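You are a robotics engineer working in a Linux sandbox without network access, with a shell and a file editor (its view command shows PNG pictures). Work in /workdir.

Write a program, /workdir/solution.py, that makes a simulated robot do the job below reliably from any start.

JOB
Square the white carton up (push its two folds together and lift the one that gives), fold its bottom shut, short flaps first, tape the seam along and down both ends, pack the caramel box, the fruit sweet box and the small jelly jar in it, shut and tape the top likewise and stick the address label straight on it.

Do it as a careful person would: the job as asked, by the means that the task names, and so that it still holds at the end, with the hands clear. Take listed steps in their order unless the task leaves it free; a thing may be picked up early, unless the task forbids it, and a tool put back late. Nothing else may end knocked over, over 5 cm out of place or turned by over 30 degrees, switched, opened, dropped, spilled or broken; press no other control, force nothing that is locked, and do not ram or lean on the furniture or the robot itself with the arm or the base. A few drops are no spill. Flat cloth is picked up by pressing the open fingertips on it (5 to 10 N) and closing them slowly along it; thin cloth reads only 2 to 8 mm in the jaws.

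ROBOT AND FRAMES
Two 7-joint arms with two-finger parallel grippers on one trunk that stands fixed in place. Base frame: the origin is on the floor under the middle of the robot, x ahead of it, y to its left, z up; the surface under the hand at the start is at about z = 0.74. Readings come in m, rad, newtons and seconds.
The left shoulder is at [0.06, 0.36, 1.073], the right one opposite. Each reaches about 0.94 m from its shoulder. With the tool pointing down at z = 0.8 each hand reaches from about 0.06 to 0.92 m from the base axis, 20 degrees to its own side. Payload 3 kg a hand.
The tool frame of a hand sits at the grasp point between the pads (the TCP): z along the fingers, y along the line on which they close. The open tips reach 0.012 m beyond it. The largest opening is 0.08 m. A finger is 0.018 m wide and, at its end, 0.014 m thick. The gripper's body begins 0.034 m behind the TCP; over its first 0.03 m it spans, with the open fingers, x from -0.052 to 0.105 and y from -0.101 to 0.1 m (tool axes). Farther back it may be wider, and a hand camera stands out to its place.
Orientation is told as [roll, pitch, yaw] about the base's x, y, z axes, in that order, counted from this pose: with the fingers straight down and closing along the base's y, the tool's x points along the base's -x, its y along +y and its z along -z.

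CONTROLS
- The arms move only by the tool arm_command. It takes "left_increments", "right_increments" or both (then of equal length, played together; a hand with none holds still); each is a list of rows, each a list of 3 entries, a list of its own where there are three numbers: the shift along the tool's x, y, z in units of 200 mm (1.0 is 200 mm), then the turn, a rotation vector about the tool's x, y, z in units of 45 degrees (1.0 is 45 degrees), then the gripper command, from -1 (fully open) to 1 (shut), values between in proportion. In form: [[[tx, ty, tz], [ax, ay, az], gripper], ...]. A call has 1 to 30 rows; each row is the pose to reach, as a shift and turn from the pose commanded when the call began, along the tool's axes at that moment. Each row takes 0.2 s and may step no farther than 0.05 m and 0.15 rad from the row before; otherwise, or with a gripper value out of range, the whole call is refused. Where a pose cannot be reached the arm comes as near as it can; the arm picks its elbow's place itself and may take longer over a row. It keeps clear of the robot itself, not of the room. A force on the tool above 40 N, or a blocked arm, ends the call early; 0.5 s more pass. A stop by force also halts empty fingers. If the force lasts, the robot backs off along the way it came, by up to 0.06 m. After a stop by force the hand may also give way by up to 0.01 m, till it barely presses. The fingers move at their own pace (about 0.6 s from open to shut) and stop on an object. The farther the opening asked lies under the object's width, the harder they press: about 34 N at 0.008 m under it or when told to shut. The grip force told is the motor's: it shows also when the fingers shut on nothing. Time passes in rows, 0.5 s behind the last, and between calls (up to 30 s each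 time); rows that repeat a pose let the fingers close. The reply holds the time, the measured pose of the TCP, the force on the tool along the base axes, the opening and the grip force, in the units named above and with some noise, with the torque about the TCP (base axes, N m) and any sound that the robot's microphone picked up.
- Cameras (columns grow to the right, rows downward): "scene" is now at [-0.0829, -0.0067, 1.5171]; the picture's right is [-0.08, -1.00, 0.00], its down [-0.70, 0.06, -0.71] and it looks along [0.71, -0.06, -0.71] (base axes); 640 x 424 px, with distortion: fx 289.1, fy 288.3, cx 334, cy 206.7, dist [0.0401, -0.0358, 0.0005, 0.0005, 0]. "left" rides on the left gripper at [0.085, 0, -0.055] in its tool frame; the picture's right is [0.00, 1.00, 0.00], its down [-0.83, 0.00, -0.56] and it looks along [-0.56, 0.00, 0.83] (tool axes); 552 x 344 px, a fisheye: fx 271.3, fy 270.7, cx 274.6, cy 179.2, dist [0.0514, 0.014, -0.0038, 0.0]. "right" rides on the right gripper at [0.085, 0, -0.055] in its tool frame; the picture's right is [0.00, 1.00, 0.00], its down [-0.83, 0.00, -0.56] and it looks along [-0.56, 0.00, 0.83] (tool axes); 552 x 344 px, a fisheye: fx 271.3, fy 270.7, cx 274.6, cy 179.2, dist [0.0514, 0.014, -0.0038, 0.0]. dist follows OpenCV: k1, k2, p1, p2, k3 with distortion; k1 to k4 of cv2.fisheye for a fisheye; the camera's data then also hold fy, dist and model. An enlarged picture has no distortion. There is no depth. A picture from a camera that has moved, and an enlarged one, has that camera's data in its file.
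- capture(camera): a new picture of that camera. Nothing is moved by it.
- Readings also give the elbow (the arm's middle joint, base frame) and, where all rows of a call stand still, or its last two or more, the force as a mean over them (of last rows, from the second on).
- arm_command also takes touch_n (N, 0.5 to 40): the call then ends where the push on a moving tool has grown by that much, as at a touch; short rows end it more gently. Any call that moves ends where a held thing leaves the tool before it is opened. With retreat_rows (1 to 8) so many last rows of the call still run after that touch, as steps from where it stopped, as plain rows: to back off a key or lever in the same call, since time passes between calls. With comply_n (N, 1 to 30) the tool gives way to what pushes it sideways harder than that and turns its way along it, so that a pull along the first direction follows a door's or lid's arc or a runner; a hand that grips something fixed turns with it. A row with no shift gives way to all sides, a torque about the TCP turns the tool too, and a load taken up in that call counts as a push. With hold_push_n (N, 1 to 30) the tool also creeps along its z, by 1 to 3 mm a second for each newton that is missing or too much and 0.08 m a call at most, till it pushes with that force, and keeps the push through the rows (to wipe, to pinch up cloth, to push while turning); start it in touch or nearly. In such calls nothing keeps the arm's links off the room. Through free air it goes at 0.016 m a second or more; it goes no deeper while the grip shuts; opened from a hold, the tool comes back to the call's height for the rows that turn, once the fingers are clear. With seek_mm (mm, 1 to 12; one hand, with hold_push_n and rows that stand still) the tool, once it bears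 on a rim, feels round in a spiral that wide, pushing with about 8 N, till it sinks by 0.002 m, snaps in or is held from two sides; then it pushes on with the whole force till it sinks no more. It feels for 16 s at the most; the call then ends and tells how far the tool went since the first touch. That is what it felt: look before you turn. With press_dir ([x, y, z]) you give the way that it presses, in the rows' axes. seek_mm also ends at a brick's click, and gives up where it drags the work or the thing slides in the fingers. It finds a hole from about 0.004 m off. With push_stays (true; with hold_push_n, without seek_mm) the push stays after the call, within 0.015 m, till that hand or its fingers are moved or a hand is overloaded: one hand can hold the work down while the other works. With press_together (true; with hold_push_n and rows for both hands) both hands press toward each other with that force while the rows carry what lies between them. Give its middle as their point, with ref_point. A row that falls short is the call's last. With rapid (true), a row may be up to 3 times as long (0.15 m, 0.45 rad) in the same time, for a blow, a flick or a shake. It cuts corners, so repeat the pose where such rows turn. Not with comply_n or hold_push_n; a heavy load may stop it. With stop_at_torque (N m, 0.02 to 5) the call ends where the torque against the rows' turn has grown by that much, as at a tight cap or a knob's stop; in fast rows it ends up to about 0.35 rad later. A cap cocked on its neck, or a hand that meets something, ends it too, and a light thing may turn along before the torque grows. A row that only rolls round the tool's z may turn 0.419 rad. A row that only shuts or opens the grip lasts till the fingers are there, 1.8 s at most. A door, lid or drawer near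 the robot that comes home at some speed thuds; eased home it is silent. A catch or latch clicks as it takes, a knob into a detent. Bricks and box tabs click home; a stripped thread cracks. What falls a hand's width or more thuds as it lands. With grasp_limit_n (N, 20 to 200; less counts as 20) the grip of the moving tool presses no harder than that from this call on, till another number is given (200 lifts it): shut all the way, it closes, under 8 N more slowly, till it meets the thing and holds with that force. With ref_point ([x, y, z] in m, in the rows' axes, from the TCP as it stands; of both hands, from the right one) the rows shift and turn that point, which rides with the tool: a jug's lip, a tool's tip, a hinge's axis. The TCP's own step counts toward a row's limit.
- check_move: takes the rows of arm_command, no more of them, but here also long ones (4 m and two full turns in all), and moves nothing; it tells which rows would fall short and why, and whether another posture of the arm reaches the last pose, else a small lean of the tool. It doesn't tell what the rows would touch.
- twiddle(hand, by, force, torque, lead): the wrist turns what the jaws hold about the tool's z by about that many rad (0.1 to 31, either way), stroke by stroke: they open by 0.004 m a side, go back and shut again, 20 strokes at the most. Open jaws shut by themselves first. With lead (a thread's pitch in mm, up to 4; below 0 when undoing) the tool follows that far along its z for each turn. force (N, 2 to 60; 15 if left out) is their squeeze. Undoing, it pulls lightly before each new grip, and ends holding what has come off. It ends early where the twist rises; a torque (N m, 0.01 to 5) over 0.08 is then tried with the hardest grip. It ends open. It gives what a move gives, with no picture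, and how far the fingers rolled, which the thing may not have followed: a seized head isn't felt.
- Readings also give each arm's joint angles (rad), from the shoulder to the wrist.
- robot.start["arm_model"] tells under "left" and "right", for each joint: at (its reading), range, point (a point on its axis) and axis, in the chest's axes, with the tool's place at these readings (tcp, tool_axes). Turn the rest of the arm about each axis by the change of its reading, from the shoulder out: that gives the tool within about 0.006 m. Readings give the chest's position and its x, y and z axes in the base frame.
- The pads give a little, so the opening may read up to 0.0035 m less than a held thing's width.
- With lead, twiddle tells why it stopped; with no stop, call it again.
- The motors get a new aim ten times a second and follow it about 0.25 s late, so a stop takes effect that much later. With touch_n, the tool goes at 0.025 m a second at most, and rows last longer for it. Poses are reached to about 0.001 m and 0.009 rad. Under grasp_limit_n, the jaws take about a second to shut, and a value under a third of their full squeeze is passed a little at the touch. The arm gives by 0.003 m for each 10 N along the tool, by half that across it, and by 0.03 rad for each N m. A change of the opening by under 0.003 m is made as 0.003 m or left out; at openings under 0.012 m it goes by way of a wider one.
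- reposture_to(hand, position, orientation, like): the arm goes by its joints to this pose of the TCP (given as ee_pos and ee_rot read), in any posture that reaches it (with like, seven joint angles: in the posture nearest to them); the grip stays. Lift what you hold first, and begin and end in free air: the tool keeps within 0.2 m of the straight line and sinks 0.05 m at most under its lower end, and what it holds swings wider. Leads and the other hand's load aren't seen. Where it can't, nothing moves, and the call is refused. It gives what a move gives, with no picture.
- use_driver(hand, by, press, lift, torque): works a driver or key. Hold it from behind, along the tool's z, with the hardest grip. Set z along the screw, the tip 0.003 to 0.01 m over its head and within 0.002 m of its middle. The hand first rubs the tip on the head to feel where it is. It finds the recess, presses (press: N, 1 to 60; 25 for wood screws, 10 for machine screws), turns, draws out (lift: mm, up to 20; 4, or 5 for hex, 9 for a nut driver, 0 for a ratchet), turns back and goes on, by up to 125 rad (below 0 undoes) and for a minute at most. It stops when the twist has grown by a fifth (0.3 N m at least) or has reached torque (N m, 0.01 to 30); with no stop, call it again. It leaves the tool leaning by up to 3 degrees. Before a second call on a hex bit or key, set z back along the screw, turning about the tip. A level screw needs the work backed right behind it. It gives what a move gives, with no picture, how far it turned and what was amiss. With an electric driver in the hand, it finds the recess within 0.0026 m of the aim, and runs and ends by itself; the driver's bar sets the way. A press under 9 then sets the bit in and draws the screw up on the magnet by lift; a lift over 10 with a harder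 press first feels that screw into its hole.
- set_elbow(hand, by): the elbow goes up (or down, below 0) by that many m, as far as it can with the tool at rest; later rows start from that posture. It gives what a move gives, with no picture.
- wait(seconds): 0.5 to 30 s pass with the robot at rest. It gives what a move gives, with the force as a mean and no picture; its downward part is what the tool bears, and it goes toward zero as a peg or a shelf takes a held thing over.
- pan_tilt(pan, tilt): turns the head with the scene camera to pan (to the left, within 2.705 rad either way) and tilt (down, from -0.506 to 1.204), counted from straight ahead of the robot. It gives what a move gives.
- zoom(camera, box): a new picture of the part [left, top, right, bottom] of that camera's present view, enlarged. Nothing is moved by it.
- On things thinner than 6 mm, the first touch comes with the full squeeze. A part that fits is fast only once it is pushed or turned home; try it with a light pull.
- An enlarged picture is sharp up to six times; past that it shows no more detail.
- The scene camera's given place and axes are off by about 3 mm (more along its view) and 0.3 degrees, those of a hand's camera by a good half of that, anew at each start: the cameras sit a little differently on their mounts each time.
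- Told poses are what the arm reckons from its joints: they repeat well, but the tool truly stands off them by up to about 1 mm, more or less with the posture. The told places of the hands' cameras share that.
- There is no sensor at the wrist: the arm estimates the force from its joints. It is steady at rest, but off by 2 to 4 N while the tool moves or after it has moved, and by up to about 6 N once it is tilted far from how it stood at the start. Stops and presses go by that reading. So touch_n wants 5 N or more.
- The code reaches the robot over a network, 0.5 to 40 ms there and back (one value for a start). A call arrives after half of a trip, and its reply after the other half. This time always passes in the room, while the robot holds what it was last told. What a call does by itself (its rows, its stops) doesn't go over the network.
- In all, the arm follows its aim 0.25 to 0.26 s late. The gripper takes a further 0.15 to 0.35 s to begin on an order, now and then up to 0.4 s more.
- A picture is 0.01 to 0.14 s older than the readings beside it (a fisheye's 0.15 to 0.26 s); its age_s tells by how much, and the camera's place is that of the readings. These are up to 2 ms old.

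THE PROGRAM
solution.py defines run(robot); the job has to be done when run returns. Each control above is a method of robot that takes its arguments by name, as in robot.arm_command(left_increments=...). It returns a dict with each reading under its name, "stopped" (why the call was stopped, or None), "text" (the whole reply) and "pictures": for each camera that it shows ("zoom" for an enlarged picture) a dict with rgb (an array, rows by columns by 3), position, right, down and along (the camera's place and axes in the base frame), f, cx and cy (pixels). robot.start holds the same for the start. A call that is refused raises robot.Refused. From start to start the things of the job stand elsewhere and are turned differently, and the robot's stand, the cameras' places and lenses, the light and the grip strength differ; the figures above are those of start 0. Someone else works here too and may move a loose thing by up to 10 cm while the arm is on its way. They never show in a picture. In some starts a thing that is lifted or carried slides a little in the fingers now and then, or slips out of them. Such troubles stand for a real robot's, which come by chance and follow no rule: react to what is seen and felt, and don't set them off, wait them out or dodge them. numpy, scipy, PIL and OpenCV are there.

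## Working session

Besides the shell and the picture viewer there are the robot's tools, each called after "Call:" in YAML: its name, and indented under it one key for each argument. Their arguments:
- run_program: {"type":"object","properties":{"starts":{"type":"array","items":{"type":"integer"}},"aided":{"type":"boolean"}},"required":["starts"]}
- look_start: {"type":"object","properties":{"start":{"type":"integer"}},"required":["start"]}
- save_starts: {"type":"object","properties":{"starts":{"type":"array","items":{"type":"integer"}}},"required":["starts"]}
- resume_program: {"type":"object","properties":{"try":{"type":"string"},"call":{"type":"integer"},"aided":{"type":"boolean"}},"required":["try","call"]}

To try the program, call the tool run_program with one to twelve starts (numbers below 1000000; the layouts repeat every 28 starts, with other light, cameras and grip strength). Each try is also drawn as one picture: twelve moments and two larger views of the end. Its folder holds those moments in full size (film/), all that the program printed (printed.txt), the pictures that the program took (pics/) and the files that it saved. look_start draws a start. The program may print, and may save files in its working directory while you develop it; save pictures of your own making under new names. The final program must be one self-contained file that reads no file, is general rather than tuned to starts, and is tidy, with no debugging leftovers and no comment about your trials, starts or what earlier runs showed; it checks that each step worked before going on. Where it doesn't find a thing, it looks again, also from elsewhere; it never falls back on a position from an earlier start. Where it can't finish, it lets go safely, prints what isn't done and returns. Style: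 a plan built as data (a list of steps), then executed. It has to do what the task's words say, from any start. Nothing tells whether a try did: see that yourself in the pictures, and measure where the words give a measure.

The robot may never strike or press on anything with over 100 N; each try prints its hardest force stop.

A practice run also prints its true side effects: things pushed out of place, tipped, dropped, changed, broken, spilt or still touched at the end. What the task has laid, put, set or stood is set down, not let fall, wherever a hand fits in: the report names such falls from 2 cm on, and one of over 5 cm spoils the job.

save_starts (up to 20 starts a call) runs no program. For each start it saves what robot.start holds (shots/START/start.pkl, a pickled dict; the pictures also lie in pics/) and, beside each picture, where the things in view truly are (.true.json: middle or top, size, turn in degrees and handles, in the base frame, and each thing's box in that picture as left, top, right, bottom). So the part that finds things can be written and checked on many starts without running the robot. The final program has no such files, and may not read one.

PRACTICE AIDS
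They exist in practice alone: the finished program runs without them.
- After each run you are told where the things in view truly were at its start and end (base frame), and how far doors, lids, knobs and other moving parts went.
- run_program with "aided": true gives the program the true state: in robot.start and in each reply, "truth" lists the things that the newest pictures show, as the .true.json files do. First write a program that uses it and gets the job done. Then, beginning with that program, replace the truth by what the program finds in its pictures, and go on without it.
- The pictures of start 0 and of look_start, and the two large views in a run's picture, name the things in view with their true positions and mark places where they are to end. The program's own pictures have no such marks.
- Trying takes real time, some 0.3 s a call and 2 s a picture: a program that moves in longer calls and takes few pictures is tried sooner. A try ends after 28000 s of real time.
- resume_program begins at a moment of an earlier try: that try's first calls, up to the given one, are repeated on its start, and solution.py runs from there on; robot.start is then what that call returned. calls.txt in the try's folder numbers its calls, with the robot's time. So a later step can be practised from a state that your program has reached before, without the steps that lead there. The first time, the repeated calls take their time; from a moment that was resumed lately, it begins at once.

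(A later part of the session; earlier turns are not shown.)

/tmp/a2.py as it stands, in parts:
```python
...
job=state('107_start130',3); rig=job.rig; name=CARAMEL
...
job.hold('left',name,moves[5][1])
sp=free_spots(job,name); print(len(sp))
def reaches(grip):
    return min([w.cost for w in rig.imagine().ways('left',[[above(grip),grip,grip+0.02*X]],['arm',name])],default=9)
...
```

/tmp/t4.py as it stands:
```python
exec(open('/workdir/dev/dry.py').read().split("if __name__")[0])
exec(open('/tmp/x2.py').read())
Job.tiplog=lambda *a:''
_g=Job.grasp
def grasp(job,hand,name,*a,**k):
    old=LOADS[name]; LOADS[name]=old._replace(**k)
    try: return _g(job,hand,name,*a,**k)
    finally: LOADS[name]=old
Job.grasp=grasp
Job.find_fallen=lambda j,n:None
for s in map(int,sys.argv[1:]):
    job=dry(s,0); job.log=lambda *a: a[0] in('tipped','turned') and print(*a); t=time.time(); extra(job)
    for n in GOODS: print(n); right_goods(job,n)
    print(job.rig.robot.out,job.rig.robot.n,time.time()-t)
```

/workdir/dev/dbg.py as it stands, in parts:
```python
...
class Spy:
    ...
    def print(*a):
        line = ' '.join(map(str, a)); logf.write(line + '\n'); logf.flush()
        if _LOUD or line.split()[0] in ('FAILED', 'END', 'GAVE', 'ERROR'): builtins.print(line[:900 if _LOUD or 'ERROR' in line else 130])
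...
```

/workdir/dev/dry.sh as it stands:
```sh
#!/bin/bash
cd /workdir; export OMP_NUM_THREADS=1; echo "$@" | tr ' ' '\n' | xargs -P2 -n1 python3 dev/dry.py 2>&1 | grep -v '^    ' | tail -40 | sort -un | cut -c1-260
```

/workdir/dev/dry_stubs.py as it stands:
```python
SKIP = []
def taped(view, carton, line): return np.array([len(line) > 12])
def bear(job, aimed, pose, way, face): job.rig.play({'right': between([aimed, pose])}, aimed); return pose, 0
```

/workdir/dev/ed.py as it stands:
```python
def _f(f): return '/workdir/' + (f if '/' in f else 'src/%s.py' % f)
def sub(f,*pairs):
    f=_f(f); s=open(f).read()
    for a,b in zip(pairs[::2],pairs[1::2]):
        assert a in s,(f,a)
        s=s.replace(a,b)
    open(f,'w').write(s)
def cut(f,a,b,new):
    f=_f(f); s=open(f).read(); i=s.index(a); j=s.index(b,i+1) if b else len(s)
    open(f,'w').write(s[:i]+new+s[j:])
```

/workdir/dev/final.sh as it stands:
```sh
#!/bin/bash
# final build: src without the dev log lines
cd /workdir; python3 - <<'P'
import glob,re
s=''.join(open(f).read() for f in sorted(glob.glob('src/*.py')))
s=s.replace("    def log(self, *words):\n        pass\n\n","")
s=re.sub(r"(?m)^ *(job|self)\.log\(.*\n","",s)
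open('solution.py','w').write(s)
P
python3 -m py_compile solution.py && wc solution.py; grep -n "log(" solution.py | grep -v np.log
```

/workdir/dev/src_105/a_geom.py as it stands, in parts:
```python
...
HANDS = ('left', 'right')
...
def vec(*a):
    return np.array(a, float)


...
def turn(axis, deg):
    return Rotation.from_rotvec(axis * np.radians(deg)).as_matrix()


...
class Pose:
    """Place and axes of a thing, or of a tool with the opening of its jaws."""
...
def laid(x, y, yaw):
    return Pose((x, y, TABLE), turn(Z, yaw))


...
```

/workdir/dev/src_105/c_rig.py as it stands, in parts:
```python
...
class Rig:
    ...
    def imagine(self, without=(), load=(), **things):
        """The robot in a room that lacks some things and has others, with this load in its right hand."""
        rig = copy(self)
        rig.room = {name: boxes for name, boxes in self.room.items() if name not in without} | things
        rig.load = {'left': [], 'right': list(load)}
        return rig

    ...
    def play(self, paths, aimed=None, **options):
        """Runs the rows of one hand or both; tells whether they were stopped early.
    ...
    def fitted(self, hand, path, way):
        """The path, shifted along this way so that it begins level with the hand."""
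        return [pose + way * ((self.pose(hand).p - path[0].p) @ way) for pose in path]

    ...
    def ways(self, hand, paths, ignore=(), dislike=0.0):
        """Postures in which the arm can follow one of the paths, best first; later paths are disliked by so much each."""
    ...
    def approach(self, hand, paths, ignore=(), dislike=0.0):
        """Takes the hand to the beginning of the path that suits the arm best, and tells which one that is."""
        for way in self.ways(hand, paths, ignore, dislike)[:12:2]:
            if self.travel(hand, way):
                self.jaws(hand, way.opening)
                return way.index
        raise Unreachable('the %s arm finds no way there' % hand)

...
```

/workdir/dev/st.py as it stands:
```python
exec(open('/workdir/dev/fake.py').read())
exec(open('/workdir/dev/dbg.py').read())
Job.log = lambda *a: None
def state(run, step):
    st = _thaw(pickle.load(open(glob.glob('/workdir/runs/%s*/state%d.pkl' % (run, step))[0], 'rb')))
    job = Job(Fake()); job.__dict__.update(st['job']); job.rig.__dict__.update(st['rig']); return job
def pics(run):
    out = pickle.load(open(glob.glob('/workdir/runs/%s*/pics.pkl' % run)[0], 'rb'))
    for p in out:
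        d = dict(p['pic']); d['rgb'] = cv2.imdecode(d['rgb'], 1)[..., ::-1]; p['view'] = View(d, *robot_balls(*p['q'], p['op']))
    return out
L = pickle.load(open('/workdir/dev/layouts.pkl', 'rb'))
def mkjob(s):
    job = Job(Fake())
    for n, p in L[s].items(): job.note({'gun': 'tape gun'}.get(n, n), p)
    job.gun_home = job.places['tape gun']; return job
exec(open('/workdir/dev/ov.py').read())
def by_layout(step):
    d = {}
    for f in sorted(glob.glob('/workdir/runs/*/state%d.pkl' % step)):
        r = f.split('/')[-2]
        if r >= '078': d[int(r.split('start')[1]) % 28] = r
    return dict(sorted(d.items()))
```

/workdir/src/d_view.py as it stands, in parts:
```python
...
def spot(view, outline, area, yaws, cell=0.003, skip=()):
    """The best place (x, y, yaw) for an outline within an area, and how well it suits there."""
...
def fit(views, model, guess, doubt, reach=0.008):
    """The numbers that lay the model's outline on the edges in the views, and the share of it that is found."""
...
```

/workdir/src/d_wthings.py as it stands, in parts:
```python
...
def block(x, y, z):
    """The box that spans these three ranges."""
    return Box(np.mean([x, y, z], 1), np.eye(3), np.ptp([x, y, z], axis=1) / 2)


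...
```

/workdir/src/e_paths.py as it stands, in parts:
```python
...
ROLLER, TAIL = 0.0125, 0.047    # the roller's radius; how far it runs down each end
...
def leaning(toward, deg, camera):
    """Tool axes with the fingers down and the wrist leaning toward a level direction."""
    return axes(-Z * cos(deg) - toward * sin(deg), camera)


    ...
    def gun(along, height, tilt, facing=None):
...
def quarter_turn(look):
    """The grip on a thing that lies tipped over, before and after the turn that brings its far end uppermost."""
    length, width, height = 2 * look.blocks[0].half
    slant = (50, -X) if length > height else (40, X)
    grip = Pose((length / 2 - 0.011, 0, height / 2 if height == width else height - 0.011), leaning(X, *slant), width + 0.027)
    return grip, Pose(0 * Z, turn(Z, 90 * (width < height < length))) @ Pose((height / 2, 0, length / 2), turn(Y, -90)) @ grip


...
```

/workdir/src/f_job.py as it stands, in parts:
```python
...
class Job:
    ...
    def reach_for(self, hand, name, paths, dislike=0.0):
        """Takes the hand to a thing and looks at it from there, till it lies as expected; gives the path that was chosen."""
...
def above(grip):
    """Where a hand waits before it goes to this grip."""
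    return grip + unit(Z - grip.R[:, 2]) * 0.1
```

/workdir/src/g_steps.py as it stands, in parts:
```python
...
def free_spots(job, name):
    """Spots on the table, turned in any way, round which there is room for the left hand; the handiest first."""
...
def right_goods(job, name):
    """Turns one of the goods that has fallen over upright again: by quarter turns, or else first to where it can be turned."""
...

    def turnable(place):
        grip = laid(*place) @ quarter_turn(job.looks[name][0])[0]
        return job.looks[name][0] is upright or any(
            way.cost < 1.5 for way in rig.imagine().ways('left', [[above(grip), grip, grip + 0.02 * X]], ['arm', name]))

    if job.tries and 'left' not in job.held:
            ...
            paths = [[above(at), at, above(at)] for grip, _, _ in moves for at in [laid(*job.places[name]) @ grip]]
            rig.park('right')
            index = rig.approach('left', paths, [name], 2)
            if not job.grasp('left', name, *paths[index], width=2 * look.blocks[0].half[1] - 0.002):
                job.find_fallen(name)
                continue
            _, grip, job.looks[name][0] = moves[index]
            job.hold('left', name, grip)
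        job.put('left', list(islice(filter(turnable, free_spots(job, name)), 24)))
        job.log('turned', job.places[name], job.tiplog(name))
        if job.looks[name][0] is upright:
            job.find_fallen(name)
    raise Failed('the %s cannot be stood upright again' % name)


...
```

```bash
cd /workdir && export OMP_NUM_THREADS=1 && python3 - <<'E'
exec(open('/workdir/dev/ed.py').read())
sub('g_steps','''    def turnable(place):
        grip = laid(*place) @ quarter_turn(job.looks[name][0])[0]
        return job.looks[name][0] is upright or any(
            way.cost < 1.5 for way in rig.imagine().ways('left', [[above(grip), grip, grip + 0.02 * X]], ['arm', name]))
''','''    def reaches(spot, grip):
        at = laid(*spot) @ grip
        return any(way.cost < 1.5 for way in rig.imagine().ways('left', [[above(at), at, at + 0.02 * X]], ['arm', name]))

    def awkwardness(spot):
        look = job.looks[name][0]
        return 0 if look is upright or reaches(spot, quarter_turn(look)[0]) else 1 + abs(spot[2] - 180)
''',
'''        job.put('left', list(islice(filter(turnable, free_spots(job, name)), 24)))
''','''        spots = islice((spot for spot in free_spots(job, name) if reaches(spot, job.held['left'][1])), 150)
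        job.put('left', sorted(spots, key=awkwardness)[:24])
''')
E
cat > /tmp/a3.py <<'E'
exec(open('/tmp/a2.py').read().split("sp=free_spots")[0])
def put(hand,places,**k):
    print('PUT',[p.round(2) for p in places[:5]],len(places)); raise SystemExit
job.put=put; job.tries=0
t=time.time()
try: right_goods(job,name)
finally: print('T',time.time()-t)
E
python3 /tmp/a3.py | tail -2; grep -n tiplog dev/dry_stubs.py dev/dry.py; cat dev/dry.py | head -60; (time python3 /tmp/t4.py 2 18) 2>&1 | tail -30
```

```text
PUT [array([  0.8 ,   0.45, 270.  ]), array([  0.8 ,   0.41, 270.  ]), array([ 0.81,  0.49, 90.  ]), array([  0.81,   0.49, 270.  ]), array([ 0.8 ,  0.45, 90.  ])] 24
T 9.190322160720825
# kinematic dry run with perfect perception: python3 dev/dry.py layouts...
exec(open('/workdir/dev/st.py').read())
class Dry:
    Refused = KeyError
    def __init__(s):
        s.q = {'left': vec(0.113, -0.248, 0.145, 2.403, 0.044, 0.983, 0.229), 'right': vec(0.257, 0.113, 0.099, 2.033, -0.014, 0.995, 0.361)}; s.w = {h: 0.08 for h in HANDS}; s.n = 0; s.tag = ''; s.now = {}; s.G = 21; s.trav = 0; s.tilt = 0
    def wait(s, **k):
        s.n += 1; r = {'stopped': None, 'text': ''}
        for h in HANDS:
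            p = tool_pose(h, s.q[h])
            r.update({h + '_joint angles': s.q[h], h + '_grip_width': s.w[h], h + '_ee_pos': p.p, h + '_ee_rot': Rotation.from_matrix(p.R @ DOWN).as_euler('xyz'), h + '_ft_force': np.zeros(3), h + '_torque': np.zeros(3), h + '_grasp_force': s.G})
        return r
    def check_move(s, **k): return {'text': ''}
    def reposture_to(s, hand, like, **k):
        s.trav += norm((s.q[hand] - like)[:6]); s.q[hand] = np.array(like)
        if s.job.rig.load[hand]: s.tilt = max(s.tilt, np.degrees(np.arccos(-0.9999 * tool_pose(hand, s.q[hand]).R[2, 2])))
        return s.wait()
    def arm_command(s, **k):
        for h in HANDS:
            rows = k.get(h + '_increments')
            if rows:
                if s.tag == 'open the carton' and k.get('touch_n') == 8: rows = rows[:len(rows) * 3 // 4]
                if s.tag == 'open the carton' and k.get('hold_push_n', 0) > 17: rows = [[np.array(t) + np.array(k['press_dir']) * 0.015, a, g] for t, a, g in rows]
                p = last = tool_pose(h, s.q[h]); P = [p @ Pose(np.array(t) * 0.2, Rotation.from_rotvec(np.array(a) * 45, degrees=True).as_matrix()) for t, a, g in rows]
                for x in P:
                    if norm(x.p - last.p) > 0.05 or Rotation.from_matrix(last.R.T @ x.R).magnitude() > 0.15: s.out.append('ROW!%s' % s.tag)
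                    last = x
                tr, miss = follow(h, P, s.q[h][None]); s.q[h] = tr[0, -1]
                if miss[0] > 0.004: s.out.append('MISS %s %s %.3f' % (s.tag, h, miss[0]))
                w = (1 - rows[-1][2]) * 0.04
                if w > 0: s.w[h] = w
                elif 'grasp_limit_n' in k:
                    near = [n for n in LOADS if n in s.job.rig.room and distance(s.job.rig.room[n], p.p[None])[0] < 0.005]
                    s.w[h] = LOADS[near[0]].width if near else 0.003
        return s.wait()
Rig.view = lambda s, *a: s.views.setdefault(a[0])
def fit(views, model, guess, *a): return np.array(guess, float), 1.0
def _find(job, name, *a): job.note(name, job.places.get(name, job.truth[name])); return True
Job.find = _find
for n in ('gunlog', 'labellog', 'goodslog', 'stucklog'): setattr(Job, n, lambda j: '')
exec(open('/workdir/dev/dry_stubs.py').read())
def dry(s, last=99):
    r = Dry(); job = r.job = Job(r); job.truth = {{'gun': 'tape gun'}.get(n, n): p for n, p in L[s % 28].items()}; out = r.out = []
    if s >= 28:
        g = np.random.default_rng(s); job.truth = {n: p + g.normal(0, 1, 3) * (0.004, 0.004, 0.7) for n, p in job.truth.items()}
    job.log = lambda *a: out.append(' '.join(' '.join(map(str, a[1:])).split()).replace('[ ', '[').replace('. ', ' ').replace('.]', ']')) if a[0] in os.environ.get('TAGS', 'poised').split() else out.append(a[1][0].upper()) if a[0] == 'spots' else None
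    t = time.time(); r.G = 21 + 10 * (s % 2)
    for step in PLAN[:last + 1]:
        r.tag = step.what; t1 = time.time()
        if step.action.__name__ in SKIP: continue
        try: step.action(job, *step.arguments)
        except Failed as e: out.append('FAILED %s: %s %s' % (step.what, e, [f.name for f in _tb.extract_tb(e.__traceback__)][2:6])); break
        if time.time() - t1 > 15: out.append('(%s %.0fs)' % (step.what[:9], time.time() - t1))
    print(s, *out, '#%d %.0frad %.0fdeg %.0fs' % (r.n, r.trav, r.tilt, time.time() - t), flush=True)
    return job
if __name__ == '__main__':
    for s in map(int, sys.argv[1:]): dry(s, int(os.environ.get('LAST', 99)))
2 #4 2rad 0deg 0s
tipped jelly jar 0 [  0.8026   0.5681 272.9909] 
LOOK jelly jar 0 [True]
turned [0.8061 0.5282 0.    ] 
tipped caramel box 0 [  0.5459   0.7461 335.8134] 
LOOK caramel box 0 [True, False, False]
turned [  0.5131   0.6629 270.    ] 
caramel box
fruit sweet box
jelly jar
[] 63 22.873354196548462
18 #4 2rad 0deg 0s
tipped jelly jar 0 [ 0.7132  0.5447 93.8332] 
LOOK jelly jar 0 [True]
turned [ 0.7132  0.5447 45.    ] 
tipped fruit sweet box 0 [  0.8679   0.4877 259.8084] 
LOOK fruit sweet box 0 [True, False, False]
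turned [ 0.8636  0.4479 45.    ] 
caramel box
fruit sweet box
jelly jar
[] 66 15.1794114112854

real	0m38.706s
user	0m38.240s
sys	0m0.037s
```

```bash
cd /workdir && export OMP_NUM_THREADS=1 && sed -i "s/for n in ('gunlog', 'labellog', 'goodslog', 'stucklog'): setattr(Job, n, lambda j: '')/for n in ('gunlog', 'labellog', 'goodslog', 'stucklog', 'tiplog'): setattr(Job, n, lambda j, *a: '')/" dev/dry.py && dev/dry.sh 3 12 && dev/final.sh && python3 -m pyflakes solution.py; python3 - <<'E'
import ast,re
s=open('/workdir/solution.py').read(); t=ast.parse(s)
names=set()
for n in ast.walk(t):
    if isinstance(n,(ast.FunctionDef,ast.ClassDef)): names.add(n.name)
    if isinstance(n,ast.Name) and isinstance(n.ctx,ast.Store): names.add(n.id)
    if isinstance(n,ast.alias): names.add(n.asname or n.name)
    if isinstance(n,ast.Attribute) and isinstance(n.ctx,ast.Store): names.add(n.attr)
print([n for n in names if len(re.findall(r'\b%s\b'%n,s))<2])
for f in ast.walk(t):
    if isinstance(f,ast.FunctionDef):
        st={n.id for n in ast.walk(f) if isinstance(n,ast.Name) and isinstance(n.ctx,ast.Store)}|{a.arg for a in f.args.args}
        ld={n.id for n in ast.walk(f) if isinstance(n,ast.Name) and isinstance(n.ctx,ast.Load)}
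        if st-ld-{'_','self'}: print(f.name,st-ld-{'_'})
print(max(map(len,s.split('\n'))), sum(len(l)>140 for l in s.split('\n')))
E
```

```text
3 (choose wh 20s) J C F [110 22] 2.0 [110 22] 1.5 #521 176rad 70deg 62s
12 (choose wh 50s) J C [117 12] 2.0 [110 12] 1.6 #510 163rad 69deg 101s
  2404  15035 116630 solution.py
['__matmul__', '__add__', '__sub__']
sight_tube {'rig'}
151 9
```

```bash
cd /workdir && sed -n '/^def sight_tube/,/^def push_back/p' src/g_steps.py; awk 'length>140 {print FILENAME": "FNR": "$0}' solution.py
```

```text
def sight_tube(job):
    """Measures where the opened carton lies and how far it is open."""
    rig, guess = job.rig, job.places['tube'][:3]
    views = job.look_at(laid(*guess).at(0, 0, 0.12), HANDS)

    def best(guesses):
        return max((fit(views, lying_tube, values, vec(0.02, 0.02, 8, 10), 0.03) for values in guesses), key=itemgetter(1))

    values, share = best([*guess, angle] for angle in (90, 75))
    if share < 0.6:
        values, share = best([values, *([*hunt(views[0], lying_tube, [*guess, angle]), angle] for angle in (90, 70, 50, 30, 15, 4))])
    job.log('tube', values, share)
    if share < 0.4:
        raise Failed('the carton is not to be seen')
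    job.note_tube(*values)
    return laid(*values[:3]), values[3]


def push_back(job, flat, by):
solution.py: 870:     [Outline(edges(oblong(0.052, 0.0165, 0.035), red_edge))], 0.6, range(0, 180, 3), 0.003, [block((-0.24, 0.24), (-0.04, 0.04), (0, 0.16))])
solution.py: 1113:             [gun(-wall, -0.007, last, 180), gun(extra / 3 - wall, -TAIL, last, 180), *(gun(-wall, -TAIL, tilt, 180) for tilt in steps(last, cut, 2))],
solution.py: 1365:         values, share = fit(views, self.carton.panels, [*place, 0, 0, 0, 0, 0], vec(doubt, doubt, 400 * doubt, 4, 4, 4, 4, 4), 0.008 + 0.8 * doubt)
solution.py: 1573:             and bool(rig.imagine(['tape gun'], carried(GUN_BALLS, GUN_GRIP)).ways('right', [[above(grip), grip, grip + 0.01 * X]], ['arm', 'table'])))
solution.py: 2235:         rig.approach(hand, [[Pose(end + o * 0.12 + Z * 0.12, leaning(o, 12, o), 0.08)] for a in (0, 25, -25, 45, -45) for o in [turn(Z, a) @ out]],
solution.py: 2237:         line = [end - out * along for along in steps(0.01, LONG, 0.01)] + [end + out * CARD - Z * down for down in steps(0.012, 0.04, 0.007)]
solution.py: 2253:         if rig.play({hand: rig.fitted(hand, paths[hand][first:last], carton.u) for hand in HANDS}, hold_push_n=14, press_together=True, **options):
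solution.py: 2295:     index, (over, before, pinch, lifted, away) = job.reach_for('right', 'label', lambda label: [pinch_path(label, style) for style in styles], 0.2)
solution.py: 2323:     paths = [[tip_at(carton.at(along, LABEL_ASIDE, height), axes(-Z, s * carton.u), -Z, 0.03) for along in (-0.038, 0, 0.038) for height in (0.015, 0)]
```

```bash
cd /workdir && for n in 870 1113 1573 2235 2253 2295 2323; do sed -n "$((n-2)),$((n+2))p" solution.py; echo ..; done
```

```text
    0.55, range(-180, 180, 3), 0.003, [Box(box.c * (1, -1, 1), box.R, box.half) for box in THINGS['tape gun'].blocks])
GUN_ON_EDGE = Thing(
    [Outline(edges(oblong(0.052, 0.0165, 0.035), red_edge))], 0.6, range(0, 180, 3), 0.003, [block((-0.24, 0.24), (-0.04, 0.04), (0, 0.16))])


..
            [*(gun(0.04 - 0.13 * k, top, onto + (middle - onto) * k, 90) for k in steps(0, 1, 0.034)), gun(-LONG - 0.006, top, middle, 90),
             gun(-LONG - 0.008, top + 0.003, middle), gun(-wall - 0.008, 0.009, last), gun(-wall - 0.008, -0.007, last)],
            [gun(-wall, -0.007, last, 180), gun(extra / 3 - wall, -TAIL, last, 180), *(gun(-wall, -TAIL, tilt, 180) for tilt in steps(last, cut, 2))],
            [gun(-wall - 0.035, -TAIL, cut)]]

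..
    return ((rig.gaps(pose.all(balls), ['table', 'tape gun']) > balls[:, 3]).all()
            and (distance(rig.room['table'], pose.all(GUN_BALLS) - Z * 0.2) < -0.04).all()
            and bool(rig.imagine(['tape gun'], carried(GUN_BALLS, GUN_GRIP)).ways('right', [[above(grip), grip, grip + 0.01 * X]], ['arm', 'table'])))


..
        out = SIDE[hand] * carton.u
        end = carton.pose.p + out * LONG
        rig.approach(hand, [[Pose(end + o * 0.12 + Z * 0.12, leaning(o, 12, o), 0.08)] for a in (0, 25, -25, 45, -45) for o in [turn(Z, a) @ out]],
                     dislike=0.1)
        line = [end - out * along for along in steps(0.01, LONG, 0.01)] + [end + out * CARD - Z * down for down in steps(0.012, 0.04, 0.007)]
..
    rig.play({hand: [rig.pose(hand)] * 10 for hand in HANDS}, hold_push_n=14, press_together=True)
    for first, last, options in ((1, -16, {}), (-17, -6, {'touch_n': 18}), (-7, -1, {'touch_n': 10})):
        if rig.play({hand: rig.fitted(hand, paths[hand][first:last], carton.u) for hand in HANDS}, hold_push_n=14, press_together=True, **options):
            break
    rig.move_both({hand: paths[hand][-1] for hand in HANDS}, 0.002)
..
    rig.park('left')
    styles = [style for style in PINCHES if any(way.cost < 1.5 for way in rig.ways('right', label_paths(job.carton, style), ['carton']))]
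    index, (over, before, pinch, lifted, away) = job.reach_for('right', 'label', lambda label: [pinch_path(label, style) for style in styles], 0.2)
    job.pinch = styles[index]
    rig.move('right', over, before)
..
    rig, carton = job.rig, job.carton
    rig.park('right')
    paths = [[tip_at(carton.at(along, LABEL_ASIDE, height), axes(-Z, s * carton.u), -Z, 0.03) for along in (-0.038, 0, 0.038) for height in (0.015, 0)]
             for s in (1, -1)]
    path = paths[rig.approach('left', [[path[0] + Z * 0.1, *path] for path in paths], ['carton'])]
..
```

```bash
cd /workdir && export OMP_NUM_THREADS=1 && python3 - <<'E'
exec(open('/workdir/dev/ed.py').read())
sub('d_wthings','''0.6, range(0, 180, 3), 0.003, [block((-0.24, 0.24), (-0.04, 0.04), (0, 0.16))])''','''
    0.6, range(0, 180, 3), 0.003, [block((-0.24, 0.24), (-0.04, 0.04), (0, 0.16))])''','red_edge))], \n','red_edge))],\n')
sub('e_paths','''-TAIL, last, 180), *(gun(-wall, -TAIL, tilt, 180)''','''-TAIL, last, 180),
             *(gun(-wall, -TAIL, tilt, 180)''')
sub('f_job','''        values, share = fit(views, self.carton.panels, [*place, 0, 0, 0, 0, 0], vec(doubt, doubt, 400 * doubt, 4, 4, 4, 4, 4), 0.008 + 0.8 * doubt)
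''','''        doubts = vec(doubt, doubt, 400 * doubt, 4, 4, 4, 4, 4)
        values, share = fit(views, self.carton.panels, [*place, 0, 0, 0, 0, 0], doubts, 0.008 + 0.8 * doubt)
''')
sub('g_steps','''.ways('right', [[above(grip), grip, grip + 0.01 * X]], ['arm', 'table'])))''','''.ways(
                'right', [[above(grip), grip, grip + 0.01 * X]], ['arm', 'table'])))''',
'''        rig.approach(hand, [[Pose(end + o * 0.12 + Z * 0.12, leaning(o, 12, o), 0.08)] for a in (0, 25, -25, 45, -45) for o in [turn(Z, a) @ out]],
                     dislike=0.1)
''','''        sides = [turn(Z, a) @ out for a in (0, 25, -25, 45, -45)]
        rig.approach(hand, [[Pose(end + side * 0.12 + Z * 0.12, leaning(side, 12, side), 0.08)] for side in sides], dislike=0.1)
''',
'''        if rig.play({hand: rig.fitted(hand, paths[hand][first:last], carton.u) for hand in HANDS}, hold_push_n=14, press_together=True, **options):
''','''        part = {hand: rig.fitted(hand, paths[hand][first:last], carton.u) for hand in HANDS}
        if rig.play(part, hold_push_n=14, press_together=True, **options):
''',
'''job.reach_for('right', 'label', lambda label:''','''job.reach_for(
        'right', 'label', lambda label:''',
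''', -Z, 0.03) for along in (-0.038, 0, 0.038) for height in (0.015, 0)]
             for s in (1, -1)]''',''', -Z, 0.03)
              for along in (-0.038, 0, 0.038) for height in (0.015, 0)] for s in (1, -1)]''',
'''    rig, guess = job.rig, job.places['tube'][:3]''','''    guess = job.places['tube'][:3]''')
E
dev/dry.sh 5 20 && dev/final.sh && rm -rf dev/src_108 && cp -r src dev/src_108
```

```text
5 (choose wh 46s) C F [110 22] 2.0 [110 22] 1.6 #511 162rad 71deg 81s
20 (choose wh 19s) J C F [124 12] 2.3 [124 12] 2.0 #428 139rad 77deg 58s
  2410  15044 116717 solution.py
```

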